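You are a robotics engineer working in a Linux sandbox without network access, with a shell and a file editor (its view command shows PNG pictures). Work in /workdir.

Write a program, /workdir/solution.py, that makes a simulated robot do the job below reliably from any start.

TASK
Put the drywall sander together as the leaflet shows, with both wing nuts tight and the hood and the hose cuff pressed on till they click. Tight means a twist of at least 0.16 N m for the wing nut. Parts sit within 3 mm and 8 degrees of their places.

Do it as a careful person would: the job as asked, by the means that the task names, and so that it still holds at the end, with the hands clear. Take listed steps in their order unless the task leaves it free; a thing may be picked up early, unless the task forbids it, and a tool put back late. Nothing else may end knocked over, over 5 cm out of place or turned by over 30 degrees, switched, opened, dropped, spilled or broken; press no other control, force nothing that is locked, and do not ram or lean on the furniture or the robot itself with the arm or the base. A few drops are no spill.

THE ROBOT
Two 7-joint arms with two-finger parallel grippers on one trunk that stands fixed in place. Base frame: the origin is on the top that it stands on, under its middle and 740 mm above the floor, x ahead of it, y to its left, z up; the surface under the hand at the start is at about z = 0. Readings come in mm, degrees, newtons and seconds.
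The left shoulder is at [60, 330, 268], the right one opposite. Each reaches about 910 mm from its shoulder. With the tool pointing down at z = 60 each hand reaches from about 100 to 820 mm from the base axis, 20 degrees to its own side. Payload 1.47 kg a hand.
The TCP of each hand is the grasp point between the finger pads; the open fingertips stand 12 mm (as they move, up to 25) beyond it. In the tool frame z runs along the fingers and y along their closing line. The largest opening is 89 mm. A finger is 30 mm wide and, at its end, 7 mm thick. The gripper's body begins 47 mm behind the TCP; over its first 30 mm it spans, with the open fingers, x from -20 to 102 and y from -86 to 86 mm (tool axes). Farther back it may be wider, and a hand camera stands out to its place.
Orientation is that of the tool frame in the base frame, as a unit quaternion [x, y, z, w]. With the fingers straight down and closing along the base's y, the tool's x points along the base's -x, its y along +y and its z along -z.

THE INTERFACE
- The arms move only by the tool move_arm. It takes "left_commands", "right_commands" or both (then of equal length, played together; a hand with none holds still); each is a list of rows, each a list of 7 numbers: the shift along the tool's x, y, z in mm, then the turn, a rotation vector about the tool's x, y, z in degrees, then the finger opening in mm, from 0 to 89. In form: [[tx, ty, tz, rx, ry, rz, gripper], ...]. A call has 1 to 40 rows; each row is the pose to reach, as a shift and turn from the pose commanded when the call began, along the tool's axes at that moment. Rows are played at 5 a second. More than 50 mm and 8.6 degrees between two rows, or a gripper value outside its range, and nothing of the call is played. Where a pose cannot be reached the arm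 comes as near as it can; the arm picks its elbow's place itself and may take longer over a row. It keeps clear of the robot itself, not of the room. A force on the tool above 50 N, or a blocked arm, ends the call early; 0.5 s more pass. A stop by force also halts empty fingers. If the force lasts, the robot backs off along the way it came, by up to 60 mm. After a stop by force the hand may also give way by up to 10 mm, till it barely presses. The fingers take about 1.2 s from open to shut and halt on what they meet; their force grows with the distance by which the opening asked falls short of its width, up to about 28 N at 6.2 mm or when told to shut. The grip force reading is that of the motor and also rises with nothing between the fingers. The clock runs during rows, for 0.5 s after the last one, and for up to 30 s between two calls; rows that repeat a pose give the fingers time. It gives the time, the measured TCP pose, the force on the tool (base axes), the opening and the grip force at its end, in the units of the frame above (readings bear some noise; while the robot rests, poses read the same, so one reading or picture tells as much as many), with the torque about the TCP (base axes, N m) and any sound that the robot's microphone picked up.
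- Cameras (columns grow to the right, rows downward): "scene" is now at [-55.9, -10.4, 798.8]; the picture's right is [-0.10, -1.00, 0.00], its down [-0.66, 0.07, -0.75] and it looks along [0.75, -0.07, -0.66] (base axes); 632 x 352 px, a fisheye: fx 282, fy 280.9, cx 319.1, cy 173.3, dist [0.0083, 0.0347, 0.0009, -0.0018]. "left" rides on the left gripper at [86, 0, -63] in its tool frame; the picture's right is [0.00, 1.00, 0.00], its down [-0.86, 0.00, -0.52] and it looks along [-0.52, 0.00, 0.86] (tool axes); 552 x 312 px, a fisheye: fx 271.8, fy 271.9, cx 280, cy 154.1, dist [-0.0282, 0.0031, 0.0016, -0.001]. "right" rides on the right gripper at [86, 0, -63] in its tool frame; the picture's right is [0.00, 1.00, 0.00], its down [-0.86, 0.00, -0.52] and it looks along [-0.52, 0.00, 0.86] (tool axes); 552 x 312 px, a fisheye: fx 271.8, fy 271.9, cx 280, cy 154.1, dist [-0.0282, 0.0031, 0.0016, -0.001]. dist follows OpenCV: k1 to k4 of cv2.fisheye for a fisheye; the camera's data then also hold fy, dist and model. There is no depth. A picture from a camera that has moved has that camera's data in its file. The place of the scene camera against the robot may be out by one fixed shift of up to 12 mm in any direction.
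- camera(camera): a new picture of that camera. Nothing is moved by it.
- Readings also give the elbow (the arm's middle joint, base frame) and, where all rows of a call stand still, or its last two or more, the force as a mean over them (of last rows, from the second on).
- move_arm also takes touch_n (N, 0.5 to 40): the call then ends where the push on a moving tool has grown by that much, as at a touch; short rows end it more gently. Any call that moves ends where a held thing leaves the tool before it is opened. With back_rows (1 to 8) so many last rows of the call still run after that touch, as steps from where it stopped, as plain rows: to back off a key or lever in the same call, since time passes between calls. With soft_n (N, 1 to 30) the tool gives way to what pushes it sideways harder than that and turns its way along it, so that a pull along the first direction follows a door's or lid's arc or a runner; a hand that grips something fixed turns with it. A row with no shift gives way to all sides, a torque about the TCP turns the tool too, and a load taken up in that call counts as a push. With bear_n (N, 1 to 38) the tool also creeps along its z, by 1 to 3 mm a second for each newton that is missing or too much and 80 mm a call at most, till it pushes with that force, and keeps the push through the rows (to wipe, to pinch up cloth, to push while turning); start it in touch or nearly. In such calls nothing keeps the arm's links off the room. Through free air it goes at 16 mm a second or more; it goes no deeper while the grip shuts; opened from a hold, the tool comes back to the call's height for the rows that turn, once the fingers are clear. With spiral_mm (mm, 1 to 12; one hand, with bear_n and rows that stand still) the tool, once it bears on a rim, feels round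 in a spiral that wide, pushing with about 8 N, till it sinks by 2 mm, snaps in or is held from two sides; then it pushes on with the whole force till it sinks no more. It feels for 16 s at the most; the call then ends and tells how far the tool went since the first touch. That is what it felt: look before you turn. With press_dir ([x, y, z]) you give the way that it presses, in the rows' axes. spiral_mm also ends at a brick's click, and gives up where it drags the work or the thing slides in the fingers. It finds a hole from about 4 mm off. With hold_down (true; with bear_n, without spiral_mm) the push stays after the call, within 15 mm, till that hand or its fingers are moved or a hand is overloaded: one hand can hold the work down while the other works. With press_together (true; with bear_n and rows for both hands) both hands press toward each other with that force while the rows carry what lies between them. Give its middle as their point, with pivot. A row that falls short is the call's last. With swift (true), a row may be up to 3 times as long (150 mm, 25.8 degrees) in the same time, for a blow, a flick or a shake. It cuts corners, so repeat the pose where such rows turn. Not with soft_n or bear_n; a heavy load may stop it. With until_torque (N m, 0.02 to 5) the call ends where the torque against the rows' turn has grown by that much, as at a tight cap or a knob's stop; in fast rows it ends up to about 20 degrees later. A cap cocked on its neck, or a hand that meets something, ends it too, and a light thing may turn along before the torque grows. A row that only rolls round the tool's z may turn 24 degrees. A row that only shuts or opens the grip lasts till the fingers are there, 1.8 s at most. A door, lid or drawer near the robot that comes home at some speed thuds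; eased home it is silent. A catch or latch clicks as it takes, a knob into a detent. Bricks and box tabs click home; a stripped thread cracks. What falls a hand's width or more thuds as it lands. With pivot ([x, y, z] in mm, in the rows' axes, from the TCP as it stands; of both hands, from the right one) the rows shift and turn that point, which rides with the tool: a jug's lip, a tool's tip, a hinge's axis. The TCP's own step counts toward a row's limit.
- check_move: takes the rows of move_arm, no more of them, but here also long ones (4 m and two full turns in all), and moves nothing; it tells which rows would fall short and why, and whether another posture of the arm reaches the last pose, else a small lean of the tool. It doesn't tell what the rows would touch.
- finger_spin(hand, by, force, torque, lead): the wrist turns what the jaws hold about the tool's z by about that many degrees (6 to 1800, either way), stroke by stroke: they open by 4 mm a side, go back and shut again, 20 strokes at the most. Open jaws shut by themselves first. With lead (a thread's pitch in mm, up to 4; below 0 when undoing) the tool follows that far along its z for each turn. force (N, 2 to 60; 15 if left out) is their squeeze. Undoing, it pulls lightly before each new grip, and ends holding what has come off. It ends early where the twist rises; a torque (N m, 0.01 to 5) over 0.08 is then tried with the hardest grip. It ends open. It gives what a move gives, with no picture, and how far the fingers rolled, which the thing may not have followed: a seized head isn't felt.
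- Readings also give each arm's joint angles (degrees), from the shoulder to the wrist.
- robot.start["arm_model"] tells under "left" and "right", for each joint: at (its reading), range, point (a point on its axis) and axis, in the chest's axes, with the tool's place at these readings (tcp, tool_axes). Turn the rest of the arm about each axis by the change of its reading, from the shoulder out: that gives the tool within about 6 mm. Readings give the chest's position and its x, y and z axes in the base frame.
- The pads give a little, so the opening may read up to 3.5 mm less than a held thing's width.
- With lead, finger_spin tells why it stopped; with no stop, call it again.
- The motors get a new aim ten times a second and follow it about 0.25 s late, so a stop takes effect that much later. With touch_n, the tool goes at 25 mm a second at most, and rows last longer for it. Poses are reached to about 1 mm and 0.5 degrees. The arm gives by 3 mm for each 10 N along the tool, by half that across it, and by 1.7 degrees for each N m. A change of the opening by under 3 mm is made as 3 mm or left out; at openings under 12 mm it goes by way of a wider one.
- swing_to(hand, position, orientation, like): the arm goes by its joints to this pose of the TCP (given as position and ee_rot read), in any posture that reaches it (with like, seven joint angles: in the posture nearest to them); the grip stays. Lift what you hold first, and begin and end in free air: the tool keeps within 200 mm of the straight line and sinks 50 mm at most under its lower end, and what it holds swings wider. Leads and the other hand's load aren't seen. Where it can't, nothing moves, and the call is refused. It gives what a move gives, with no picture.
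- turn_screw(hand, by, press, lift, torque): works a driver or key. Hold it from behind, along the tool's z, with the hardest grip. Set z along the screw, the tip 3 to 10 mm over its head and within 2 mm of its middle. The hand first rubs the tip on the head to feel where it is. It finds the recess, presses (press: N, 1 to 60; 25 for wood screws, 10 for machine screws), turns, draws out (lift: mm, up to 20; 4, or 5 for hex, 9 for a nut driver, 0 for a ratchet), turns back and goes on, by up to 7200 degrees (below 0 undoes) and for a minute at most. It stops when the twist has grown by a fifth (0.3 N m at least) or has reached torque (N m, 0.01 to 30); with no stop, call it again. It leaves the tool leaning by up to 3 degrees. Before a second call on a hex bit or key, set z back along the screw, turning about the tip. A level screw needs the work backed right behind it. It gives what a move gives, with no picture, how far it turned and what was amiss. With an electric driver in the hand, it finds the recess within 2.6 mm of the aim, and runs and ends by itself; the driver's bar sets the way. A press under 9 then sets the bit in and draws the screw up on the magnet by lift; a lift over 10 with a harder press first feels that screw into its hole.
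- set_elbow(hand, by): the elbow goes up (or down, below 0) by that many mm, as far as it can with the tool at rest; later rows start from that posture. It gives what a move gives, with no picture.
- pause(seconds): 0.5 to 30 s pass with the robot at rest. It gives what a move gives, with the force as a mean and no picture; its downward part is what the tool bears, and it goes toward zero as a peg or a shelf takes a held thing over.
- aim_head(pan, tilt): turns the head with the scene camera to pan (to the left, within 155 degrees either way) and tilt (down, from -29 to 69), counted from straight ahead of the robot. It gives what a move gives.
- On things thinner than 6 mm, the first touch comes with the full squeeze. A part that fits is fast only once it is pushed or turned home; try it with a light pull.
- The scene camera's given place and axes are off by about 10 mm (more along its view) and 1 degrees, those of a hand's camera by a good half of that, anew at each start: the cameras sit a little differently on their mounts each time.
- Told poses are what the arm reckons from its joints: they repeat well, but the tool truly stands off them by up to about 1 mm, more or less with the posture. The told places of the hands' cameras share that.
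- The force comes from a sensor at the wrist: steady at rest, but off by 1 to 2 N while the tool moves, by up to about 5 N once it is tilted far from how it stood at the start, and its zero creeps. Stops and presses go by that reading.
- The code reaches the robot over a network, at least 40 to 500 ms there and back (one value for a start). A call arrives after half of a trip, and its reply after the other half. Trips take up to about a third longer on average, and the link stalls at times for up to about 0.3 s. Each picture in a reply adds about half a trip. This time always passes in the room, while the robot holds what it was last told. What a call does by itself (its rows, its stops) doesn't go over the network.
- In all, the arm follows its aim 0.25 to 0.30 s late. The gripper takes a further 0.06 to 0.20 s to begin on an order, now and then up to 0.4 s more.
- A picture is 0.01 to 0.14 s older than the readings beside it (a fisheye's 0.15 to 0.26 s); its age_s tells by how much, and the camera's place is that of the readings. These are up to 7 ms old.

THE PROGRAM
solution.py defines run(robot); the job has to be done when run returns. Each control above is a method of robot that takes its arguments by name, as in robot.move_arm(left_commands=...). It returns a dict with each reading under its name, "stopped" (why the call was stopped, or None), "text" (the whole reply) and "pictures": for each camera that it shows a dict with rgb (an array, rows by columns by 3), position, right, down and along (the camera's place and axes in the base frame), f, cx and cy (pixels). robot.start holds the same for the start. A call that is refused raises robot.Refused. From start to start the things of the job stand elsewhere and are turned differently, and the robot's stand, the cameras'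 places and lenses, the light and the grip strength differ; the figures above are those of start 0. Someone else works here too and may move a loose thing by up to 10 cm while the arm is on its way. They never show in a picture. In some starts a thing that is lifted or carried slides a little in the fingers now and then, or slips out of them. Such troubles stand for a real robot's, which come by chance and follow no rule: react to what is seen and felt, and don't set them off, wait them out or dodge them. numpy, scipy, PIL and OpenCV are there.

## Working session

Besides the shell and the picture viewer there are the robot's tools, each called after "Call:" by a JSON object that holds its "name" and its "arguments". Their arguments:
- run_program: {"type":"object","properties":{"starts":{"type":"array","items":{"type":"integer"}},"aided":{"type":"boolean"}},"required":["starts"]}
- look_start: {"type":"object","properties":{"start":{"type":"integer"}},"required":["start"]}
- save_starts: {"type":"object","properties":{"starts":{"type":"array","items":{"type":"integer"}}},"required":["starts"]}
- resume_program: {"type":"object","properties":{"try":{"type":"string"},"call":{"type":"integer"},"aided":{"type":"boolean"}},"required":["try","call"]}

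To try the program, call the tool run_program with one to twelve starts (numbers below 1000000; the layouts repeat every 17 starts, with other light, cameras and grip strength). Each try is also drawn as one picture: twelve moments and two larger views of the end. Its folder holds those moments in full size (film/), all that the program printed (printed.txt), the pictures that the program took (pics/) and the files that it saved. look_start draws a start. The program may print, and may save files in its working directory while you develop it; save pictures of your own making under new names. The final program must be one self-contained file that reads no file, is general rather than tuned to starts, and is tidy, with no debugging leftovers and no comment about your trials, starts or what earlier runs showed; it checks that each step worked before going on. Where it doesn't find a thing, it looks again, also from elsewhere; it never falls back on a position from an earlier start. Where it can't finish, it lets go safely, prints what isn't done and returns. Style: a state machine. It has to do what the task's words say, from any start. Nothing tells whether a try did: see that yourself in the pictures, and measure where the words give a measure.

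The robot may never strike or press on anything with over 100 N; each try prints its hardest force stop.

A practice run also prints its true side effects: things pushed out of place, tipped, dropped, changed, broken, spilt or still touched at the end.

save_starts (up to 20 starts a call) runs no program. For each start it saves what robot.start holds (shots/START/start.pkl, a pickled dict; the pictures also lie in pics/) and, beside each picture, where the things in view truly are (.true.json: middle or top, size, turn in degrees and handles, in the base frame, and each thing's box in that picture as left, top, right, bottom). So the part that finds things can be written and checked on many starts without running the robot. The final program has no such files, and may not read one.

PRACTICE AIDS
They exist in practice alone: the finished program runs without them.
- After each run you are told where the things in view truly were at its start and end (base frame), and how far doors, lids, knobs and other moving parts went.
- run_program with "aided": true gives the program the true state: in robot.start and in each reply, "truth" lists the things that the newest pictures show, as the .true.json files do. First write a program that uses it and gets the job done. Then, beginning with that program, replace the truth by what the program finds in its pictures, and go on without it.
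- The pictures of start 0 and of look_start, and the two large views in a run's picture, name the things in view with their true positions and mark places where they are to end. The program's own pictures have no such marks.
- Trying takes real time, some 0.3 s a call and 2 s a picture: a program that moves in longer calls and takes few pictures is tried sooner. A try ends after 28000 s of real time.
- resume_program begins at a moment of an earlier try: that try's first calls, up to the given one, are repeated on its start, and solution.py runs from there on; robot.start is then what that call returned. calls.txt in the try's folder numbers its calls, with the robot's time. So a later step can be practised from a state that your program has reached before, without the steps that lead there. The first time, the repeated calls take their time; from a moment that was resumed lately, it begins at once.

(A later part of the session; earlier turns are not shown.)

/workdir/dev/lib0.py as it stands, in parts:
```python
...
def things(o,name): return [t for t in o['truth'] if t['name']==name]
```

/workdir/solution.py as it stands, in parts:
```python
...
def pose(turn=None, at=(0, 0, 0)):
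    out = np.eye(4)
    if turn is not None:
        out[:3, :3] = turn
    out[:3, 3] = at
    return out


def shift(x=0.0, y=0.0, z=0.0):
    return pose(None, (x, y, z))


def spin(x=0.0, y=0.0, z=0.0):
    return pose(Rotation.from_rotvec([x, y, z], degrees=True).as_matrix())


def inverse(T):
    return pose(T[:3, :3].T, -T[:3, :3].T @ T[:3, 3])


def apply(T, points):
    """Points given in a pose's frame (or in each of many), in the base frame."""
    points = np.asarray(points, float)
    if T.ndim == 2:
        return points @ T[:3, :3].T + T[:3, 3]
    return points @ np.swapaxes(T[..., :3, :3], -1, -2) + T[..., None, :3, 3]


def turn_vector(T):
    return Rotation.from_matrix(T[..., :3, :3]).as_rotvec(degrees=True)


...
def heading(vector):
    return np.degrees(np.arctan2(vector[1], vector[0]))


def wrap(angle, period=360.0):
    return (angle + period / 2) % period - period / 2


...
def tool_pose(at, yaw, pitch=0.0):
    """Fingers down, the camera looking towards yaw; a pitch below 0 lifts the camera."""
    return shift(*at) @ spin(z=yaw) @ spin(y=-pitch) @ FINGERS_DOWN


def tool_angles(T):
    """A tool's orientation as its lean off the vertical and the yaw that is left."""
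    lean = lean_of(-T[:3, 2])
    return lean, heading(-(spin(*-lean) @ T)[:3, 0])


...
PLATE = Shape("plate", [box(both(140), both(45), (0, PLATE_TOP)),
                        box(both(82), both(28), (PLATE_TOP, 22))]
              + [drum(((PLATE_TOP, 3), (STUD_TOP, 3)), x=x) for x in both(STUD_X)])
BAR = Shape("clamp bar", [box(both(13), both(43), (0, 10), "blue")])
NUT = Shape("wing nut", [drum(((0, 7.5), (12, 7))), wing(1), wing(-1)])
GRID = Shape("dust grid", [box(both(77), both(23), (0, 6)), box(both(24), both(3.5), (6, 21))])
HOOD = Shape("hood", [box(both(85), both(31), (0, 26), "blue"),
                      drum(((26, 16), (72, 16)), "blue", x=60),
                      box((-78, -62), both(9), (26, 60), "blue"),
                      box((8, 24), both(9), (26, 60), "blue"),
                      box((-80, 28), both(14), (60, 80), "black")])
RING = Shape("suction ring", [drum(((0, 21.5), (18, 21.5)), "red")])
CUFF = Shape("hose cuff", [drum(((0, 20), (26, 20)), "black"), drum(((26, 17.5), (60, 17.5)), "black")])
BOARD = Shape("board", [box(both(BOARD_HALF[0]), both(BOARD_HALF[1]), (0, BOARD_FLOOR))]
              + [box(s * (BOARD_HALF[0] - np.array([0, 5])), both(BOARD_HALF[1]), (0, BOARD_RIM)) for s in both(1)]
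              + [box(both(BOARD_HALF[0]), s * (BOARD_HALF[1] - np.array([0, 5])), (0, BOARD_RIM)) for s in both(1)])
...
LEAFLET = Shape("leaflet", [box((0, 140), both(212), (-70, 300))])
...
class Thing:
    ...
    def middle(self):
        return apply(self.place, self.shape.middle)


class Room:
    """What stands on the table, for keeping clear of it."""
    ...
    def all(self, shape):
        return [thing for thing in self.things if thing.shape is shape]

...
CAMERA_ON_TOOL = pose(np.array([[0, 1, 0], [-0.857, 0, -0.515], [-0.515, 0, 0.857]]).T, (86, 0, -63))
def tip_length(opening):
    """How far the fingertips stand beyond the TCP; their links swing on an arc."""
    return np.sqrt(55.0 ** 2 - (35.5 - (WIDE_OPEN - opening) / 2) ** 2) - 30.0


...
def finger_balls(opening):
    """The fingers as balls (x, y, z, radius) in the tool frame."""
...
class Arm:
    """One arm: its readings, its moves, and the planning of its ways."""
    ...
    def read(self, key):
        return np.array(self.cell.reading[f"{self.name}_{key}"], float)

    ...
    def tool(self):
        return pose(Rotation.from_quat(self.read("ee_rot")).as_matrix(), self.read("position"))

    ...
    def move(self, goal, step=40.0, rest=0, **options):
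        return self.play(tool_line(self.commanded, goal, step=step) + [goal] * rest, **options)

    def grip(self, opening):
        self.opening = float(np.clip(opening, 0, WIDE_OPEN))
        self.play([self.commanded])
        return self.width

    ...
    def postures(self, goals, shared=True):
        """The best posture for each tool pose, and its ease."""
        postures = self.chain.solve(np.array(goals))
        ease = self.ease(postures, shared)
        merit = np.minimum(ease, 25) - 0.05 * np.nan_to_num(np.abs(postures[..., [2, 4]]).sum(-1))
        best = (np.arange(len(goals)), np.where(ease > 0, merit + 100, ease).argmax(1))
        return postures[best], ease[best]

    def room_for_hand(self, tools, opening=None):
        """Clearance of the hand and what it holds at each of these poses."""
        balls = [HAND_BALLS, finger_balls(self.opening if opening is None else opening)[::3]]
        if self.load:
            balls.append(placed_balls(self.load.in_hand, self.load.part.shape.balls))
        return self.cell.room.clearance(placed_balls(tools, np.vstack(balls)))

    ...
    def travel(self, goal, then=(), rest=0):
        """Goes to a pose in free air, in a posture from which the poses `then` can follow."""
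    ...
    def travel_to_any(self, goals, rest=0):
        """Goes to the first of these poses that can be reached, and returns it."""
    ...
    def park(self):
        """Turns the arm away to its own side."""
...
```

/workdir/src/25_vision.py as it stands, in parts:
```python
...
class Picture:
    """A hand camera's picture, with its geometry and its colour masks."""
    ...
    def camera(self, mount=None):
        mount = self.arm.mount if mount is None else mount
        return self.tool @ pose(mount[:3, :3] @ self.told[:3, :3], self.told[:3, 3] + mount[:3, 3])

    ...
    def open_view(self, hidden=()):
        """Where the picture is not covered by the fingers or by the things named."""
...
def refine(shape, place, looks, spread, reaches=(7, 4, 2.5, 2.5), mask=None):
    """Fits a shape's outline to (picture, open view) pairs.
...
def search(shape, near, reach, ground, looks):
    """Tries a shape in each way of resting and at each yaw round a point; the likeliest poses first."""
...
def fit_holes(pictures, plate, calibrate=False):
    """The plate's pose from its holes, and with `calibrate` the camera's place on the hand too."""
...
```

```bash
cd /workdir; cat src/30_arms.py dev/collect.py
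```

```text
# ---------------------------------------------------------------- the arms

PAD_HALF_WIDTH = 15.0
WIDE_OPEN = 89.0
CAMERA_ON_TOOL = pose(np.array([[0, 1, 0], [-0.857, 0, -0.515], [-0.515, 0, 0.857]]).T, (86, 0, -63))


def tip_length(opening):
    """How far the fingertips stand beyond the TCP; their links swing on an arc."""
    return np.sqrt(55.0 ** 2 - (35.5 - (WIDE_OPEN - opening) / 2) ** 2) - 30.0


def finger_solids(opening):
    tip, inner = tip_length(opening), opening / 2
    solids = []
    for side in (-1, 1):
        solids.append(box(both(PAD_HALF_WIDTH), side * np.array([inner, inner + 7]), (tip - 38, tip)))
        solids.append(box(both(10), side * np.array([inner + 7, inner + 14]), (tip - 55, tip - 11)))
        solids.append(box(both(13), side * np.array([inner + 2, inner + 24]), (tip - 70, tip - 38)))
    return solids


def finger_balls(opening):
    """The fingers as balls (x, y, z, radius) in the tool frame."""
    tip, inner = tip_length(opening), opening / 2
    balls = []
    for side in (-1, 1):
        pad = itertools.product(np.linspace(-14, 14, 8), (1, 6), (1, 5, 10, 18, 27, 36))
        balls += [(x, side * (inner + y), tip - z, 1) for x, y, z in pad]
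        back = itertools.product((-6, 0, 6), (15, 24, 33, 42))
        balls += [(x, side * (inner + 10), tip - z, 4.5) for x, z in back]
        balls += [(0, side * (inner + y), tip - z, 14) for y, z in ((10, 48), (22, 58))]
        balls += [(0, side * (56 + inner / 3), -z, 14) for z in (48, 66)]
    return np.array(balls, float)


HAND_BALLS = np.array(
    [(0, y, -z, r) for y in (-32, 0, 32) for z, r in ((68, 24), (92, 28))]
    + [(0, y, -z, 35) for y in both(15) for z in (115, 140)]
    + [(0, 0, -z, 41) for z in (170, 200, 230, 255)]
    + [(86, y, -z, 19) for y in both(8) for z in (66, 80)]
    + [(62, 0, -92, 12), (42, 0, -104, 12)], float)


class Chain:
    """Kinematics of one arm, for many postures at once."""

    def __init__(self, model, chest):
        self.rest = np.array(model["at"], float)
        self.low, self.high = np.array(model["range"], float).T
        self.points = apply(chest, model["point"])
        axes = np.array(model["axis"]) @ chest[:3, :3].T
        self.axes = axes / np.linalg.norm(axes, axis=1, keepdims=True)
        self.cross = np.array([np.cross(np.eye(3), axis) for axis in self.axes])
        turn = Rotation.from_matrix(np.array(model["tool_axes"]).T).as_matrix()
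        self.tool = chest @ pose(turn, model["tcp"])
        self.shoulder = self.points[0]

    def forward(self, joints):
        """Tool poses, and a point on each joint's axis with its direction."""
        angles = np.radians(joints - self.rest)[..., None, None]
        turns = np.eye(3) + np.sin(angles) * self.cross + (1 - np.cos(angles)) * (self.cross @ self.cross)
        steps = np.tile(np.eye(4), (len(joints), 7, 1, 1))
        steps[..., :3, :3] = turns
        steps[..., :3, 3] = self.points - (turns @ self.points[..., None])[..., 0]
        for i in range(1, 7):
            steps[:, i] = steps[:, i - 1] @ steps[:, i]
        points = (steps[..., :3, :3] @ self.points[..., None])[..., 0] + steps[..., :3, 3]
        axes = (steps[..., :3, :3] @ self.axes[..., None])[..., 0]
        return steps[:, 6] @ self.tool, points, axes

    def jacobian(self, tool, points, axes):
        lever = (tool[:, None, :3, 3] - points) / 1000
        return np.concatenate([np.cross(axes, lever), axes], -1).transpose(0, 2, 1)

    def step(self, joints, goals, damping=1e-6):
        """The least change of the joints towards the goals, as the arm itself makes it."""
        tool, points, axes = self.forward(joints)
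        turn = Rotation.from_matrix(goals[..., :3, :3] @ tool[:, :3, :3].transpose(0, 2, 1))
        error = np.hstack([(goals[..., :3, 3] - tool[:, :3, 3]) / 1000, turn.as_rotvec()])
        J = self.jacobian(tool, points, axes)
        weights = np.linalg.solve(J @ J.transpose(0, 2, 1) + damping * np.eye(6), error[..., None])
        change = np.degrees(J.transpose(0, 2, 1) @ weights)[..., 0]
        change *= 25 / np.maximum(np.abs(change).max(1, keepdims=True), 25)
        return joints + change, np.linalg.norm(error, axis=1)

    def follow(self, joints, path):
        """Postures along a tool path (steps x starts x 7), NaN from where it is lost."""
        postures, lost = [], np.zeros(len(joints), bool)
        for goal in path:
            before = joints
            for _ in range(4):
                joints, error = self.step(joints, goal)
            lost |= (error > 1e-3) | (np.abs(joints - before).max(1) > 24)
            postures.append(np.where(lost[:, None], np.nan, joints))
        return np.array(postures)

    def solve(self, goals):
        """Several postures for each tool pose (goals x tries x 7), NaN where none was found."""
        signs = np.sign(self.forward(np.array([[0, 0, 0, 180.0, 0, 0, 0]]))[2][0, :, 2])
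        seeds = []
        for goal in goals:
            bearing = heading(goal[:3, 3] - 240 * goal[:3, 2] - self.shoulder)
            for swivel, twist in ((0, 0), (50, 0), (-50, 0), (0, 80), (0, -80), (100, 0), (-100, 0)):
                seeds.append([signs[0] * (bearing - swivel), -10, signs[2] * swivel, 125, twist, 60, 0])
        joints = np.array(seeds, float)
        goals = np.repeat(goals, len(joints) // len(goals), 0)
        left = self.forward(joints)[0][:, :3, :3].transpose(0, 2, 1) @ goals[:, :3, :3]
        roll = np.arctan2(left[:, 1, 0] - left[:, 0, 1], left[:, 0, 0] + left[:, 1, 1])
        joints[:, 6] = np.degrees(roll) * np.sign(self.axes[6] @ self.tool[:3, 2])
        for damping in np.geomspace(1e-2, 1e-5, 24):
            joints, error = self.step(joints, goals, damping)
            joints[:, 6] = wrap(joints[:, 6])
            joints[:, :6] = np.clip(joints[:, :6], self.low[:6] + 9, self.high[:6] - 9)
        joints[error > 1e-3] = np.nan
        return joints.reshape(-1, 7, 7)

    def balls(self, points, axes):
        """Upper arm and forearm as balls (postures x balls x 4)."""
        shoulder, top, elbow, wrist = points[:, 1], points[:, 2], points[:, 3], points[:, 4]
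        bend = wrist + axes[:, 4] * np.sum((elbow - wrist) * axes[:, 4], -1, keepdims=True)
        balls = [(shoulder + t * (top - shoulder), r) for t, r in ((0, 80), (0.3, 68), (0.6, 55), (0.85, 55))]
        balls += [(elbow, 72)]
        balls += [(bend + t * (wrist - bend), r)
                  for t, r in ((0.15, 62), (0.35, 50), (0.55, 48), (0.78, 58), (1, 58))]
        return np.stack([np.c_[centre, np.full(len(centre), r)] for centre, r in balls], 1)


def ball_gap(a, b):
    """Least distance between two sets of balls, for each posture."""
    apart = np.linalg.norm(a[:, :, None, :3] - b[:, None, :, :3], axis=-1)
    return (apart - a[:, :, None, 3] - b[:, None, :, 3]).min((1, 2))


def placed_balls(poses, balls):
    centres = apply(np.asarray(poses), balls[:, :3])
    return np.concatenate([centres, np.broadcast_to(balls[:, 3:], centres.shape[:-1] + (1,))], -1)


class Arm:
    """One arm: its readings, its moves, and the planning of its ways."""

    def __init__(self, cell, name):
        self.cell, self.name = cell, name
        start = cell.reading
        chest = pose(np.array(start["chest axes"]).T, start["chest position"])
        self.chain = Chain(start["arm_model"][name], chest)
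        self.commanded = self.tool
        self.opening = WIDE_OPEN if self.width > WIDE_OPEN - 2 else self.width
        self.mount = np.eye(4)
        self.calibrated = False
        self.load = None
        self.side = np.sign(self.chain.shoulder[1])

    def read(self, key):
        return np.array(self.cell.reading[f"{self.name}_{key}"], float)

    @property
    def tool(self):
        return pose(Rotation.from_quat(self.read("ee_rot")).as_matrix(), self.read("position"))

    @property
    def width(self):
        return float(self.read("grip_width"))

    @property
    def joints(self):
        return self.read("joint angles")

    @property
    def other(self):
        return next(arm for arm in self.cell.arms if arm is not self)

    def play(self, path, **options):
        """Plays tool poses as rows, in as few calls as will do; tells why it stopped, if it did."""
        path = list(path)
        while path:
            back, rows = inverse(self.commanded), []
            for goal in path[:40]:
                turn = turn_vector(back @ goal)
                if rows and np.linalg.norm(turn) > 170:
                    break
                rows.append([*map(float, (back @ goal)[:3, 3]), *map(float, turn), float(self.opening)])
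            reply = self.cell.call("move_arm", **{f"{self.name}_commands": rows}, **options)
            goal, path = path[len(rows) - 1], path[len(rows):]
            distance, angle = gap(goal, self.tool)
            if reply["stopped"] or distance > 2.5 or angle > 1.5 or "bear_n" in options:
                self.commanded = self.tool
            else:
                drift = inverse(goal) @ self.tool
                self.commanded = goal @ shift(*0.3 * drift[:3, 3]) @ spin(*0.3 * turn_vector(drift))
            if reply["stopped"]:
                return reply["stopped"]
        return None

    def move(self, goal, step=40.0, rest=0, **options):
        return self.play(tool_line(self.commanded, goal, step=step) + [goal] * rest, **options)

    def grip(self, opening):
        self.opening = float(np.clip(opening, 0, WIDE_OPEN))
        self.play([self.commanded])
        return self.width

    def body(self):
        """The whole arm as it stands, as balls."""
        tool, points, axes = self.chain.forward(self.joints[None])
        fingers = np.array([(0, y, -10, 36) for y in both(28)], float)
        hand = placed_balls(tool, np.vstack([HAND_BALLS, fingers]))
        return np.concatenate([self.chain.balls(points, axes), hand], 1)

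    def ease(self, postures, shared=True):
        """How much room each posture has, to limits, to the robot and to the room; above 0 will do."""
        shape = postures.shape[:-1]
        postures = postures.reshape(-1, 7)
        ease = np.full(len(postures), -1e3)
        found = ~np.isnan(postures[:, 0])
        if found.any():
            joints = postures[found]
            tool, points, axes = self.chain.forward(joints)
            links, hand = self.chain.balls(points, axes), placed_balls(tool, HAND_BALLS)
            outer = np.concatenate([links[:, -2:], hand], 1)
            agility = np.linalg.svd(self.chain.jacobian(tool, points, axes), compute_uv=False)[:, -1]
            margins = [np.minimum(joints - self.chain.low, self.chain.high - joints).min(1) - 4,
                       (agility - 0.035) * 500,
                       ball_gap(outer, links[:, :4]) - 5,
                       self.cell.room.clearance(links[:, 2:]) - 12]
            if shared:
                margins.append(ball_gap(np.concatenate([links, hand], 1), self.other.body()) - 15)
            ease[found] = np.min(margins, 0)
        return ease.reshape(shape)

    def postures(self, goals, shared=True):
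        """The best posture for each tool pose, and its ease."""
        postures = self.chain.solve(np.array(goals))
        ease = self.ease(postures, shared)
        merit = np.minimum(ease, 25) - 0.05 * np.nan_to_num(np.abs(postures[..., [2, 4]]).sum(-1))
        best = (np.arange(len(goals)), np.where(ease > 0, merit + 100, ease).argmax(1))
        return postures[best], ease[best]

    def room_for_hand(self, tools, opening=None):
        """Clearance of the hand and what it holds at each of these poses."""
        balls = [HAND_BALLS, finger_balls(self.opening if opening is None else opening)[::3]]
        if self.load:
            balls.append(placed_balls(self.load.in_hand, self.load.part.shape.balls))
        return self.cell.room.clearance(placed_balls(tools, np.vstack(balls)))

    def routes(self, goal):
        """Tool paths to the goal, the shorter ones first."""
        start = self.commanded
        middle = (start[:3, 3] + goal[:3, 3]) / 2
        for height, detour in ((0, None), (150, None), (230, None), (230, 300), (340, None), (340, 300)):
            rise, fall = (shift(z=max(height - T[2, 3], 0)) @ T for T in (start, goal))
            for extra in (0, -360, 360):
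                across = tool_line(rise, fall, extra)
                if len(across) > 48:
                    continue
                if detour:
                    bulge = np.sin(np.linspace(0, np.pi, len(across) + 1)[1:]) * (detour - middle[0])
                    if np.abs(np.diff(bulge, prepend=0)).max() > 25:
                        continue
                    across = [shift(x=x) @ T for x, T in zip(bulge, across)]
                yield ((tool_line(start, rise) if height > start[2, 3] else []) + across
                       + (tool_line(fall, goal) if height > goal[2, 3] else []))

    def travel(self, goal, then=(), rest=0):
        """Goes to a pose in free air, in a posture from which the poses `then` can follow."""
        onward = [T for A, B in zip([goal, *then], then) for T in tool_line(A, B)]
        needed = min(15.0, self.room_for_hand([self.commanded, goal]).min() - 2)
        for path in self.routes(goal):
            if self.room_for_hand(path).min() < needed:
                continue
            ease = self.ease(self.chain.follow(self.joints[None], path + onward))[:, 0]
            slack = min(0.0, self.ease(self.joints[None])[0] - 2)
            if ease.min() > slack and ease[len(path) - 1:].min() > 0:
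                self.finish(path, rest)
                if self.allows(onward):
                    return
                break
        self.swing(goal, onward, needed, rest)
        if not self.allows(onward):
            raise Setback(f"the {self.name} arm cannot go on from there")

    def finish(self, path, rest):
        stopped = self.play(path + path[-1:] * rest)
        if stopped or gap(self.tool, path[-1])[0] > 6:
            raise Setback(f"the {self.name} arm did not arrive: {stopped or 'it fell short'}")

    def allows(self, path):
        """Asks the robot whether the arm can follow this path from where it stands."""
        if not path:
            return True
        back = inverse(self.commanded)
        picks = np.unique(np.linspace(0, len(path) - 1, 12).round().astype(int))
        steps = [back @ path[i] for i in picks]
        rows = [[*map(float, T[:3, 3]), *map(float, turn_vector(T)), float(self.opening)] for T in steps]
        reply = self.cell.robot.check_move(**{f"{self.name}_commands": rows})
        return "fall short" not in reply["text"]

    def swing(self, goal, onward, needed, rest):
        """Changes the arm's posture high above the table, and comes down to the goal."""
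        for height, inward in ((250, 0), (330, 0), (330, 0.5), (330, 1)):
            def aloft(T):
                home = np.array([300, self.chain.shoulder[1] * 0.3]) - T[:2, 3]
                return shift(*inward * home, max(height - T[2, 3], 0)) @ T

            def column(T):
                return shift(z=max(min(height, 200) - T[2, 3], 0)) @ T

            start = self.commanded
            rise = tool_line(start, column(start)) + tool_line(column(start), aloft(start))
            fall = tool_line(aloft(goal), column(goal)) + tool_line(column(goal), goal)
            top = self.chain.follow(self.joints[None], rise)
            if self.ease(top).min() < -15 or self.room_for_hand(rise + fall).min() < needed:
                continue
            ends = self.chain.solve(goal[None])[0]
            ends = ends[self.ease(ends) > 0]
            if not len(ends):
                break
            tops = self.chain.follow(ends, fall[-2::-1] + [aloft(goal)])
            ease = self.ease(tops).min(0)
            if onward:
                ease = np.minimum(ease, self.ease(self.chain.follow(ends, onward)).min(0))
            merit = np.minimum(ease, 25) - 0.05 * np.abs(ends[:, [2, 4]]).sum(1)
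            for i in np.argsort(-merit):
                if ease[i] <= 0:
                    continue
                between = np.linspace(top[-1, 0], tops[-1, i], 30)
                tools, points, axes = self.chain.forward(between)
                if min(self.room_for_hand(tools).min(),
                       self.cell.room.clearance(self.chain.balls(points, axes)[:, 2:]).min()) < 30:
                    continue
                self.finish(rise, 0)
                self.swing_to(aloft(goal), tops[-1, i])
                self.finish(fall, rest)
                return
        raise Setback(f"no clear way for the {self.name} arm")

    def swing_to(self, goal, joints):
        try:
            reply = self.cell.call(
                "swing_to", hand=self.name, position=goal[:3, 3].tolist(), like=joints.tolist(),
                orientation=Rotation.from_matrix(goal[:3, :3]).as_quat().tolist())
        except self.cell.robot.Refused as refusal:
            raise Setback(f"the {self.name} arm cannot swing there: {refusal}") from refusal
        self.commanded = self.tool
        if reply["stopped"]:
            raise Setback(f"the {self.name} arm was stopped: {reply['stopped']}")

    def travel_to_any(self, goals, rest=0):
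        """Goes to the first of these poses that can be reached, and returns it."""
        goals = [T for T, room in zip(goals, self.room_for_hand(goals)) if room > 12]
        tries = 0
        for goal, ease in zip(goals, self.postures(goals)[1] if goals else ()):
            if ease > 0 and tries < 4:
                try:
                    self.travel(goal, rest=rest)
                    return goal
                except Setback as setback:
                    if self.load and not self.load.held():
                        raise
                    self.cell.note(setback)
                    tries += 1
        raise Setback(f"the {self.name} arm reaches none of the poses asked")

    def park(self):
        """Turns the arm away to its own side."""
        at = self.chain.shoulder * [1, 1, 0] + [270, self.side * 370, 320]
        if np.linalg.norm(self.tool[:3, 3] - at) > 10:
            now = tool_angles(self.commanded)[1]
            yaws = sorted(range(0, 360, 30), key=lambda yaw: abs(wrap(yaw - now)))
            self.travel_to_any([tool_pose(at, yaw) for yaw in yaws if abs(wrap(yaw - self.side * 54)) > 40])


import pickle,time
class Cell:
    def __init__(s,robot):
        s.robot=robot; s.reading=robot.start; s.arms=[Arm(s,'left'),Arm(s,'right')]; s.room=Room([a.chain.shoulder for a in s.arms]); s.n={}
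    def call(s,name,**k):
        s.n[name]=s.n.get(name,0)+1
        s.reading=getattr(s.robot,name)(**k); return s.reading
    def note(s,t): print('note',t)
NAMES={'sander plate':PLATE,'clamp bar':BAR,'wing nut':NUT,'dust grid':GRID,'sander hood':HOOD,'suction ring':RING,'hose cuff':CUFF,'sander hood board':BOARD,'sander parts board':BOARD}
def view(at,yaw,el,d):
    T=tool_pose((0,0,0),yaw,59-el); C=T@CAMERA_ON_TOOL
    return shift(*(np.array(at)-C[:3,2]*d-C[:3,3]))@T
def run(robot):
    c=Cell(robot); L,R=c.arms; pics=[]; truth={}
    def learn(o):
        for t in o['truth']:
            key=(t['name'],tuple(t.get('centre',())))
            if key in truth: continue
            truth[key]=t
            if t['name'] in NAMES:
                s=NAMES[t['name']]; c.room.things.append(Thing(s,shift(*t['centre'])@spin(z=t['yaw'])@shift(*-s.middle)))
            if t['name']=='sander leaflet': c.room.things.append(Thing(LEAFLET,shift(*t['centre'][:2])@spin(z=t['yaw']+90)@shift(-96)@spin(y=27)))
    learn(robot.start)
    def shot(a,tag,goals):
        try: a.travel_to_any(goals,rest=1)
        except Setback as e: print(tag,e); return
        o=robot.camera(camera=a.name); learn(o)
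        pics.append(dict(o['pictures'][a.name],tool=a.tool,tag=tag,arm=a.name,width=a.width,joints=a.joints))
    def near(a,yaws):
        now=tool_angles(a.commanded)[1]; return sorted(yaws,key=lambda y:abs(wrap(y-now)))
    t0=time.time()
    L.park()
    for a in (R,L):
        for y in (40,250,480):
            shot(a,'survey',[view((x,a.side*y,0),yaw,90,400) for x in (280,) for yaw in (0,15,-15,30,-30,180)])
        P=c.room.all(PLATE)[0]; b=heading(P.middle-a.chain.shoulder)
        for dy,el,d in ((60,80,230),(130,60,170),(230,70,200),(300,55,170)):
            shot(a,'plate',[view(P.middle,b+dy+e,el,d+k) for k in (0,50) for e in (0,15,-15,30,-30)])
        for th in list(c.room.things):
            if th.shape in ((BAR,NUT,RING,CUFF) if a is R else (GRID,HOOD)):
                d=230 if th.shape is HOOD else 170
                shot(a,th.shape.name,[view(th.middle,yaw,el,d+k) for k in (0,60,120) for el in (80,65,50) for yaw in near(a,range(0,360,30))])
                y0=tool_angles(a.commanded)[1]
                shot(a,th.shape.name,[view(th.middle,y0+dy,el,d+k) for k in (0,60,120) for el in (55,70) for dy in (60,-60,90,-90,30,-30,0)])
        a.park()
    pickle.dump(dict(pics=pics,truth=list(truth.values()),start={k:v for k,v in robot.start.items() if k!='pictures'}),open('data.pkl','wb'))
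    print(c.n,len(pics),round(time.time()-t0))
```

```bash
cd /workdir; cat dev/ds.py dev/vis.py dev/mock.py; ls runs; cat shots/0/pics/000_scene.true.json | head -c 3000
```

```text
import sys,glob,pickle,types,numpy as np,cv2
S=types.ModuleType('S')
exec(''.join(open(f).read() for f in sorted(glob.glob('/workdir/src/*.py'))),S.__dict__)
globals().update({k:v for k,v in S.__dict__.items() if not k.startswith('__')})
from vis import sheet
np.set_printoptions(precision=2,suppress=True,linewidth=200)
NAMES={'sander plate':PLATE,'clamp bar':BAR,'wing nut':NUT,'dust grid':GRID,'sander hood':HOOD,'suction ring':RING,'hose cuff':CUFF,'sander hood board':BOARD,'sander parts board':BOARD}
RUNS=sorted(glob.glob('/workdir/runs/00[89]_*/data.pkl'))
class FA:
    def __init__(s,n): s.name=n; s.mount=np.eye(4); s.calibrated=False
def dataset(f,cal=True):
    d=pickle.load(open(f,'rb')); arms={n:FA(n) for n in('left','right')}; P=[]
    for p in d['pics']:
        a=arms[p['arm']]; a.tool=p['tool']; a.width=p['width']; q=Picture(p,a); q.tag=p['tag']; P.append(q)
    T=[t for t in d['truth'] if t['name'] in NAMES or t['name']=='sander leaflet']
    t=[t for t in T if t['name']=='sander plate'][0]; plate=shift(*t['centre'][:2])@spin(z=t['yaw'])
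    if cal:
        for a in arms.values():
            for _ in range(2):
                r=fit_holes([p for p in P if p.tag in('plate','survey') and p.arm is a],plate,True); a.mount=r[1]; a.calibrated=True; a.plate=r[0]; a.rms=r[2]
    return P,T,arms,plate
def overlay(p,shape,place,out=240,half=None,mask=None):
    c=apply(place,shape.middle); u=p.project(c); r=half or 1.25*shape.radius*272/np.linalg.norm(c-p.eye)+4; k=out/2/r
    M=np.array([[k,0,out/2-k*u[0]],[0,k,out/2-k*u[1]]])
    src=p.rgb[...,::-1] if mask is None else np.repeat(p.masks[mask][...,None]*200,3,2)
    im=np.clip(cv2.warpAffine(src,M,(out,out),flags=cv2.INTER_CUBIC),0,255).astype(np.uint8)
    for s in shape.solids:
        for q in p.project(apply(place,contour([s],place,p,shape.radius/25)[0]))@M[:,:2].T+M[:,2]: im[min(max(int(q[1]),0),out-1),min(max(int(q[0]),0),out-1)]=(0,255,0)
    return im
def pairs(P,T):
    Q=[p for p in P if p.tag not in('plate','survey')]
    for a,b in zip(Q[::2],Q[1::2]):
        shape=[s for s in NAMES.values() if s.name==a.tag][0]
        c=a.camera()
        t=min([t for t in T if NAMES.get(t['name']) is shape],key=lambda t:angle_between(np.array(t['centre'])-c[:3,3],c[:3,2]))
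        yield shape,t,[a,b]
def fitall(shape,t,pp,reach=20):
    looks=[(p,p.open_view()) for p in pp]
    ground=0 if shape is NUT and t['centre'][2]<11 else 6
    H=search(shape,t['centre'],reach,ground,looks)
    sp=[20,20,2,8,8,15]
    R=[refine(shape,h[1],looks,sp) for h in H[:3]]
    return max(R,key=lambda r:r.match),H[0][0]
import numpy as np, cv2, pickle
def project(p,P):
    P=np.asarray(P,float); d=P-p['position']
    x=d@p['right'];y=d@p['down'];z=d@p['along']
    r=np.hypot(x,y)+1e-12; th=np.arctan2(r,z); k=p['dist']; t2=th*th
    td=th*(1+t2*(k[0]+t2*(k[1]+t2*(k[2]+t2*k[3]))))
    return np.stack([p['cx']+p['f']*td*x/r,p['cy']+p['fy']*td*y/r],-1)
def ray(p,uv):
    uv=np.asarray(uv,float); a=(uv[...,0]-p['cx'])/p['f']; b=(uv[...,1]-p['cy'])/p['fy']
    td=np.hypot(a,b)+1e-12; th=td.copy(); k=p['dist']
    for _ in range(8):
        t2=th*th; th=td/(1+t2*(k[0]+t2*(k[1]+t2*(k[2]+t2*k[3]))))
    s=np.sin(th)/td
    return (a*s)[...,None]*p['right']+(b*s)[...,None]*p['down']+np.cos(th)[...,None]*p['along']
def plane(p,o,ex,ey,w,h,s):
    u,v=np.meshgrid((np.arange(int(w*s))+.5)/s-w/2,(np.arange(int(h*s))+.5)/s-h/2)
    uv=project(p,np.array(o)+u[...,None]*np.array(ex)+v[...,None]*np.array(ey)).astype(np.float32)
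    return cv2.remap(p['rgb'][...,::-1].copy(),uv[...,0],uv[...,1],cv2.INTER_CUBIC)
def load(f): return pickle.load(open(f,'rb'))
def crop(p,c,half,out=400,name=None):
    """virtual pinhole view centred on point c, half-width in mm at c"""
    al=np.array(c,float)-p['position']; d=np.linalg.norm(al); al/=d
    ex=p['right']-al*(p['right']@al); ex/=np.linalg.norm(ex); ey=np.cross(al,ex)
    im=plane(p,c,-ex,-ey,2*half,2*half,out/(2*half)+1e-9)
    if name: cv2.putText(im,name,(3,14),0,.5,(0,255,255),1)
    return im
def sheet(ims,n,f='/workdir/pics/a.png'):
    h=max(i.shape[0] for i in ims); w=max(i.shape[1] for i in ims)
    ims=[cv2.copyMakeBorder(i,0,h-i.shape[0],0,w-i.shape[1],0) for i in ims]
    ims+= [np.zeros_like(ims[0])]*(-len(ims)%n)
    cv2.imwrite(f,np.vstack([np.hstack(ims[i:i+n]) for i in range(0,len(ims),n)]))
import pickle,json,numpy as np,sys,copy
from scipy.spatial.transform import Rotation
def truth(i):
    out={}
    for c in('scene','left','right'):
        for t in json.load(open(f'/workdir/shots/{i}/pics/000_{c}.true.json'))['things']:
            if 'yaw' in t: out[(t['name'],tuple(t['centre']))]=t
    return list(out.values())
class Mock:
    class Refused(Exception): pass
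    def __init__(s,S,i):
        s.S=S; s.start=pickle.load(open(f'/workdir/shots/{i}/start.pkl','rb')); s.start['truth']=truth(i); s.r=dict(s.start); s.rows=0
        s.ch={h:S.Chain(s.start['arm_model'][h],S.shift(0,0,268)) for h in('left','right')}
        for h in s.ch: s.set(h,np.array(s.start[h+'_joint angles']))
    def set(s,h,q):
        T=s.ch[h].forward(q[None])[0][0]; s.r=dict(s.r,stopped=None)
        s.r[h+'_joint angles']=list(q); s.r[h+'_position']=list(T[:3,3]); s.r[h+'_ee_rot']=list(Rotation.from_matrix(T[:3,:3]).as_quat())
    def move_arm(s,**k):
        S=s.S
        for h in s.ch:
            rows=k.get(h+'_commands')
            if rows:
                assert len(rows)<=40
                q=np.array(s.r[h+'_joint angles']); T=s.ch[h].forward(q[None])[0][0]
                path=[T@S.shift(*r[:3])@S.spin(*r[3:6]) for r in rows]
                for A,B in zip([T]+path,path):
                    d,a=S.gap(A,B); assert d<=50 and a<=24,(d,a)
                Q=s.ch[h].follow(q[None],path); s.rows+=len(rows)+3
                assert not np.isnan(Q).any()
                s.set(h,Q[-1,0]); s.r[h+'_grip_width']=rows[-1][6]
        return s.r
    def swing_to(s,hand,position,orientation,like): s.set(hand,np.array(like)); return s.r
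    def check_move(s,**k): return {'text':'every row is in reach'}
    def camera(s,camera): return dict(s.r,pictures={camera:{}})
if __name__=='__main__':
    sys.path.insert(0,'/workdir'); import solution as S,os
    os.chdir('/tmp')
    for i in map(int,sys.argv[1:]):
        m=Mock(S,i); print('==',i); S.run(m); print(m.rows/5,'s')
002_start3
003_start0
004_start0
005_start0
006_start16
007_start16
008_start0
008_start16
009_start12
009_start14
009_start2
009_start3
009_start7
009_start8
{"time_s": 0.0, "things": [{"name": "sander plate", "centre": [397.0, 150.0, 17.0], "size": [280.0, 90.0, 34.0], "yaw": -70.0, "tilt": 0, "foot_top_z": [0.0, 34.0], "box": [206, 235, 300, 296]}, {"name": "clamp bar", "centre": [405.0, -115.0, 11.0], "size": [26.0, 86.0, 10.0], "yaw": -90.0, "tilt": 0, "foot_top_z": [6.0, 16.0], "box": [331, 243, 344, 269]}, {"name": "dust grid", "centre": [301.0, 474.0, 17.0], "size": [154.0, 46.0, 21.0], "yaw": -92.0, "tilt": 0, "foot_top_z": [6.0, 27.0], "box": [128, 277, 179, 303]}, {"name": "clamp bar", "centre": [414.0, -167.0, 11.0], "size": [26.0, 86.0, 10.0], "yaw": 72.0, "tilt": 0, "foot_top_z": [6.0, 16.0], "box": [347, 239, 358, 265]}, {"name": "suction ring", "centre": [424.0, -230.0, 15.0], "size": [43.0, 43.0, 18.0], "yaw": 178.0, "tilt": 0, "foot_top_z": [6.0, 24.0], "box": [364, 240, 379, 254]}, {"name": "wing nut", "centre": [214.0, -248.0, 8.0], "size": [15.0, 38.0, 21.0], "yaw": 53.0, "tilt": 90, "foot_top_z": [0.0, 15.0], "box": [386, 299, 397, 312]}, {"name": "sander hood", "centre": [406.0, 471.0, 46.0], "size": [170.0, 62.0, 80.0], "yaw": -92.0, "tilt": 0, "foot_top_z": [6.0, 86.0], "box": [130, 244, 188, 276]}, {"name": "wing nut", "centre": [269.0, -168.0, 13.0], "size": [15.0, 38.0, 21.0], "yaw": 95.0, "tilt": 90, "foot_top_z":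 [1.0, 26.0], "box": [356, 288, 369, 297]}, {"name": "hose cuff", "centre": [281.0, -261.0, 26.0], "size": [40.0, 40.0, 60.0], "yaw": 77.0, "tilt": 94, "foot_top_z": [-4.0, 56.0], "box": [384, 271, 399, 295]}, {"name": "sander hood board", "centre": [361.0, 472.0, 6.0], "size": [250.0, 240.0, 12.0], "yaw": -92.0, "tilt": 0, "foot_top_z": [0.0, 12.0], "box": [113, 237, 207, 318]}, {"name": "sander parts board", "centre": [360.0, -185.0, 6.0], "size": [250.0, 240.0, 12.0], "yaw": -90.0, "tilt": 0, "foot_top_z": [0.0, 12.0], "box": [318, 231, 414, 307]}, {"name": "sander leaflet", "centre": [608.0, 202.0, 133.0], "size": [420.0, 193.0, 265.0], "yaw": -88.0, "tilt": 0, "foot_top_z": [0.0, 265.0], "box": [168, 142, 302, 244]}]}
```

View /workdir/start0/pics/000_scene.png

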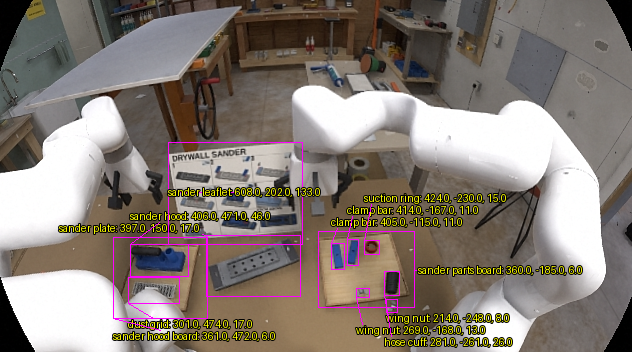

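```bash
cd /workdir; cat > dev/xlib.py <<'EOF'


import pickle,time,os
np.set_printoptions(precision=2,suppress=True,linewidth=200)
NAMES={'sander plate':PLATE,'clamp bar':BAR,'wing nut':NUT,'dust grid':GRID,'sander hood':HOOD,'suction ring':RING,'hose cuff':CUFF,'sander hood board':BOARD,'sander parts board':BOARD}
class Cell:
    def __init__(s,robot):
        s.robot=robot; s.reading=robot.start; print('keys',[k for k in robot.start if not k.startswith(('left','right'))])
        s.arms=[Arm(s,'left'),Arm(s,'right')]; s.room=Room([a.chain.shoulder for a in s.arms]); s.n=0; s.pics=[]; s.truth=robot.start.get('truth',[])
        for t in s.truth:
            if t['name'] in NAMES and 'yaw' in t:
                sh=NAMES[t['name']]; s.room.things.append(Thing(sh,shift(*t['centre'])@spin(z=t['yaw'])@shift(*-sh.middle)))
            if t['name']=='sander leaflet': s.room.things.append(Thing(LEAFLET,shift(*t['centre'][:2])@spin(z=t['yaw']+90)@shift(-96)@spin(y=27)))
    def call(s,name,**k):
        s.reading=getattr(s.robot,name)(**k); s.n+=1
        extra={a:b for a,b in s.reading.items() if 'sound' in a and b}
        if extra or s.reading['stopped']: print('   ',name,s.reading['time_s'],s.reading['stopped'],extra)
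        return s.reading
    def note(s,t): print('note',t)
    def shot(s,a,tag=''):
        o=s.robot.camera(camera=a.name); s.truth=o.get('truth',[])
        s.pics.append(dict(o['pictures'][a.name],tool=a.tool,tag=tag,arm=a.name,width=a.width,mount=a.mount))
        return Picture(o['pictures'][a.name],a)
    def tell(s,name):
        for t in s.truth:
            if t['name']==name: print('   truth',name,t.get('centre'),t.get('yaw'),t.get('tilt'))
    def save(s): pickle.dump(dict(pics=s.pics),open('data.pkl','wb'))
def view(at,yaw,el,d):
    T=tool_pose((0,0,0),yaw,59-el); C=T@CAMERA_ON_TOOL
    return shift(*(np.array(at)-C[:3,2]*d-C[:3,3]))@T
def near(a,yaws):
    now=tool_angles(a.commanded)[1]; return sorted(yaws,key=lambda y:abs(wrap(y-now)))
def look(c,a,goals,tag=''):
    a.travel_to_any(goals,rest=1); return c.shot(a,tag)
def calibrate(c,a):
    P=c.room.all(PLATE)[0]; b=heading(P.middle-a.chain.shoulder); pics=[]
    for dy in (-130,130): pics.append(look(c,a,[view(P.middle+[-60,dy,0],yaw,90,330) for yaw in (0,15,-15,30,-30)],'survey'))
    for dy,el,d in ((60,80,230),(130,60,170),(230,70,200),(300,55,170)):
        try: pics.append(look(c,a,[view(P.middle,b+dy+e,el,d+k) for k in (0,50) for e in (0,15,-15,30,-30)],'plate'))
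        except Setback as e: print(e)
    for _ in range(2):
        place,a.mount,rms=fit_holes(pics,P.place,True); a.calibrated=True
    print(a.name,'mount',a.mount[:3,3],turn_vector(a.mount),'rms',rms,'plate',place[:3,3],heading(place[:3,0]))
    return place
def state(a,tag):
    print(tag,'t',a.cell.reading['time_s'],'p',a.tool[:3,3],'yaw %.1f'%tool_angles(a.tool)[1],'w',a.width,'F',a.read('contact_force'),'T',np.round(a.read('ft_torque'),3).tolist())
def grasp_pose(point,closing,approach,width,across=0,depth=8):
    y=np.array(closing,float); z=np.array(approach,float); x=np.cross(y,z)
    return pose(np.array([x,y,z]).T,np.array(point)-across*x-(tip_length(width)-depth)*z)
def pick(c,a,goals,opening,back=50):
    a.grip(opening)
    for T,e in zip(goals,a.postures(goals)[1]):
        if e>0: break
    a.travel(shift(z=back)@T,then=[T]); a.move(T,step=12,rest=1); state(a,'at')
    a.grip(0); state(a,'shut'); a.move(shift(z=back)@T,step=12,rest=1); state(a,'lifted'); return T
def find(c,a,shape,at,ground):
    pp=[look(c,a,[view(at,yaw,el,170+k) for k in (0,60) for el in (80,65) for yaw in near(a,range(0,360,30))],shape.name)]
    y0=tool_angles(a.commanded)[1]
    pp.append(look(c,a,[view(at,y0+dy,el,170+k) for k in (0,60) for el in (55,70) for dy in (60,-60,90,-90,30,-30,0)],shape.name))
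    looks=[(p,p.open_view()) for p in pp]
    H=search(shape,at,25,ground,looks); r=max([refine(shape,h[1],looks,[20,20,2,8,8,15]) for h in H[:3]],key=lambda r:r.match)
    print('found',shape.name,apply(r.place,shape.middle),'axis',r.place[:3,2],'match',r.match); c.tell(shape.name); return r.place
EOF
cat > dev/x1.py <<'EOF'


def run(robot):
    c=Cell(robot); L,R=c.arms
    try: go(c,L,R)
    finally: c.save()
def go(c,L,R):
    L.park(); plate=calibrate(c,R)
    bar=c.room.all(BAR)[0]; c.room.things.remove(bar)
    look(c,R,[view(bar.middle,y,80,170) for y in near(R,range(0,360,30))],'bar'); c.tell('clamp bar')
    Gs=[grasp_pose((0,0,10),(s,0,0),(0,0,-1),26,0,7.5) for s in (1,-1)]
    T=pick(c,R,[bar.place@G for G in Gs],44); G=inverse(bar.place)@T
    c.shot(R,'bar in hand'); c.tell('clamp bar')
    goals=[plate@shift(120,0,14)@spin(z=k)@G for k in (0,180)]
    goal=min(goals,key=lambda T:abs(wrap(tool_angles(T)[1])))
    R.travel(shift(z=26)@goal,then=[goal],rest=2); state(R,'over'); c.shot(R,'bar over'); c.tell('clamp bar')
    print('goal',goal[:3,3])
    R.move(shift(z=-3)@goal,step=3,touch_n=4); state(R,'down'); print(c.reading['text'])
    c.shot(R,'bar down'); c.tell('clamp bar')
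    R.grip(36); R.move(shift(z=50)@R.commanded,rest=1); c.shot(R,'bar left'); c.tell('clamp bar')
    R.grip(60)
    nut=min(c.room.all(NUT),key=lambda n:abs(n.middle[0]-269)); c.room.things.remove(nut)
    N=find(c,R,NUT,nut.middle,6)
    s=np.sign(N[2,0]); al=np.radians(10); z=np.array([-s*np.cos(al),0,-np.sin(al)])
    G=grasp_pose((0,0,15),(0,s,0),z,38,0,4.5)
    if G[2,0]<0: G=G@spin(z=180)
    G=G@shift(6)@shift(z=-0.5)
    print('clear',apply(N@G,finger_balls(38)[:,:3])[:,2].min()-1)
    pick(c,R,[N@G],54); c.shot(R,'nut in hand'); c.tell('wing nut')
    spots=[shift(330,-20,0.5)@spin(z=y)@G for y in range(0,360,15)]
    print(np.round(R.postures(spots)[1]),np.round(R.room_for_hand(spots)))
    ok=[T for T,e,r in zip(spots,R.postures(spots)[1],R.room_for_hand(spots)) if e>8 and r>1]
    goal=ok[len(ok)//2]
    R.travel(shift(z=60)@goal,then=[goal],rest=1); c.shot(R,'nut turned'); c.tell('wing nut')
    R.move(shift(z=8)@goal,step=15); R.move(shift(z=-4)@goal,step=2,touch_n=2); state(R,'set down'); print('goal',goal[:3,3])
    R.grip(56); c.shot(R,'nut set'); c.tell('wing nut'); R.move(shift(z=80)@R.commanded)
    N=find(c,R,NUT,(330,-20,10),0)
    pick(c,R,[N@grasp_pose((0,0,21),(s,0,0),(0,0,-1),3,0,7.5) for s in (1,-1)],24); c.shot(R,'nut in hand'); c.tell('wing nut')
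    print('nut in tool',(inverse(shift(z=-50)@R.commanded)@N))
EOF
cat src/*.py dev/xlib.py dev/x1.py > solution.py; python3 -c "import solution"
```

```text
(no output)
```

Call:
{"name": "run_program", "arguments": {"starts": [0], "aided": true}}

```text
start 0: the program ran to its end; ended at 120 s after 70 calls; force stops 0; side effects: none; picture: runs/010_start0/film.png
truly, at the start (base frame, mm): sander plate middle [397.0, 150.0, 17.0], turned -70.0 degrees; clamp bar middle [405.0, -115.0, 11.0], turned -90.0 degrees; dust grid middle [301.0, 474.0, 17.0], turned -92.0 degrees; clamp bar middle [414.0, -167.0, 11.0], turned 72.0 degrees; suction ring middle [424.0, -230.0, 15.0], turned 178.0 degrees; wing nut middle [214.0, -248.0, 8.0], turned 53.0 degrees; sander hood middle [406.0, 471.0, 46.0], turned -92.0 degrees; wing nut middle [269.0, -168.0, 13.0], turned 95.0 degrees; hose cuff middle [281.0, -261.0, 26.0], turned 77.0 degrees; sander hood board middle [361.0, 472.0, 6.0], turned -92.0 degrees; sander parts board middle [360.0, -185.0, 6.0], turned -90.0 degrees; sander leaflet middle [608.0, 202.0, 133.0], turned -88.0 degrees
truly, at the end (base frame, mm): sander plate middle [397.0, 150.0, 17.0], turned -70.0 degrees; clamp bar middle [435.0, 44.0, 27.0], turned 109.0 degrees; dust grid middle [301.0, 474.0, 17.0], turned -92.0 degrees; clamp bar middle [416.0, -166.0, 11.0], turned 71.0 degrees; suction ring middle [426.0, -229.0, 15.0], turned 178.0 degrees; wing nut middle [214.0, -248.0, 8.0], turned 53.0 degrees; sander hood middle [406.0, 471.0, 46.0], turned -92.0 degrees; wing nut middle [273.0, -171.0, 13.0], turned -85.0 degrees; hose cuff middle [282.0, -262.0, 26.0], turned 79.0 degrees; sander parts board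 middle [362.0, -184.0, 6.0], turned -90.0 degrees; orange crew t-shirt middle [192.0, 843.0, 44.0], its own corners (two of the hem, then the upper outer ends) [[98.0, 835.0, 3.0], [202.0, 862.0, 2.0], [111.0, 714.0, 12.0], [123.0, 902.0, 1.0]], the middle of its top edge [302.0, 811.0, 4.0], 12% lying open; sander leaflet middle [608.0, 202.0, 133.0], turned -88.0 degrees; sander hood board middle [361.0, 472.0, 6.0], turned -92.0 degrees
2]
stopped in row 5 (right hand): the force on the tool changed by as much as was asked; the commanded pose now lies on the row's line, as far along as the tool got
   truth clamp bar [437.0, 38.0, 39.0] 110.0 0
   truth clamp bar [414.0, -167.0, 11.0] 71.0 0
   truth clamp bar [435.0, 44.0, 27.0] 109.0 90
   truth clamp bar [414.0, -167.0, 11.0] 71.0 0
found wing nut [ 268.53 -167.24   14.56] axis [-1.   -0.08  0.02] match 0.8203592814371258
   truth wing nut [214.0, -248.0, 8.0] 53.0 90
   truth wing nut [269.0, -168.0, 13.0] 95.0 90
clear 0.6513591599107542
at t 83.7 p [ 254.8 -161.7   33.6] yaw 6.3 w 55.7 F [-0.7  1.2  3.7] T [0.13, 0.08, 0.01]
shut t 85.4 p [ 257.1 -159.    40.9] yaw 6.0 w 0.0 F [-0.7 -1.4 23. ] T [-0.07, -0.28, -0.01]
    move_arm 86.6 stopped in row 4 (right hand): the held thing left the tool; the commanded pose is now the measured one {}
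lifted t 86.6 p [ 253.2 -165.7   64.6] yaw 6.4 w 0.0 F [ 0.5 -0.4  0.1] T [0.07, 0.06, 0.01]
   truth wing nut [214.0, -248.0, 8.0] 53.0 90
   truth wing nut [273.0, -171.0, 13.0] -85.0 90
[  -45.    15.     2. -1000.    -2.     9.     9.    17.    27.    27.    28.    28.    -8.   -56. -1000. -1000. -1000. -1000.    15.    17.    13.    11.     4.   -38.] [-38.   2.   1.  -2.  -2. -32.  -8.  -6.  -6.   1.  -1.  -2. -32. -75. -53. -19. -12. -12.   0.   6.   6.   6.   6. -16.]
   truth wing nut [214.0, -248.0, 8.0] 53.0 90
   truth wing nut [273.0, -171.0, 13.0] -85.0 90
    move_arm 99.7 stopped in row 2 (right hand): the force on the tool changed by as much as was asked; the commanded pose now lies on the row's line, as far along as the tool got {}
set down t 99.7 p [322.1  -4.4  37.3] yaw 120.3 w 0.0 F [ 0.  -1.1  0.6] T [0.08, -0.1, 0.11]
goal [320.63  -3.77  24.9 ]
   truth wing nut [214.0, -248.0, 8.0] 53.0 90
   truth wing nut [273.0, -171.0, 13.0] -85.0 90
found wing nut [305.  -45.   10.5] axis [0. 0. 1.] match 0.0
   truth wing nut [214.0, -248.0, 8.0] 53.0 90
   truth wing nut [273.0, -171.0, 13.0] -85.0 90
at t 116.7 p [304.6 -44.8  37.9] yaw -40.1 w 24.0 F [ 0.  -0.3  0.6] T [0.04, 0.02, 0.0]
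shut t 117.9 p [304.7 -44.9  38. ] yaw -40.1 w 0.0 F [ 0.  -0.2  0.6] T [0.04, 0.01, 0.0]
lifted t 119.8 p [305.2 -44.5  88. ] yaw -40.1 w 0.0 F [ 0.  -0.1  0.1] T [0.02, 0.01, 0.01]
   truth wing nut [214.0, -248.0, 8.0] 53.0 90
   truth wing nut [273.0, -171.0, 13.0] -85.0 90
nut in tool [[ 0.    1.    0.   -0.09]
 [ 1.   -0.   -0.   -0.12]
 [-0.    0.   -1.   37.99]
 [ 0.    0.    0.    1.  ]]
```

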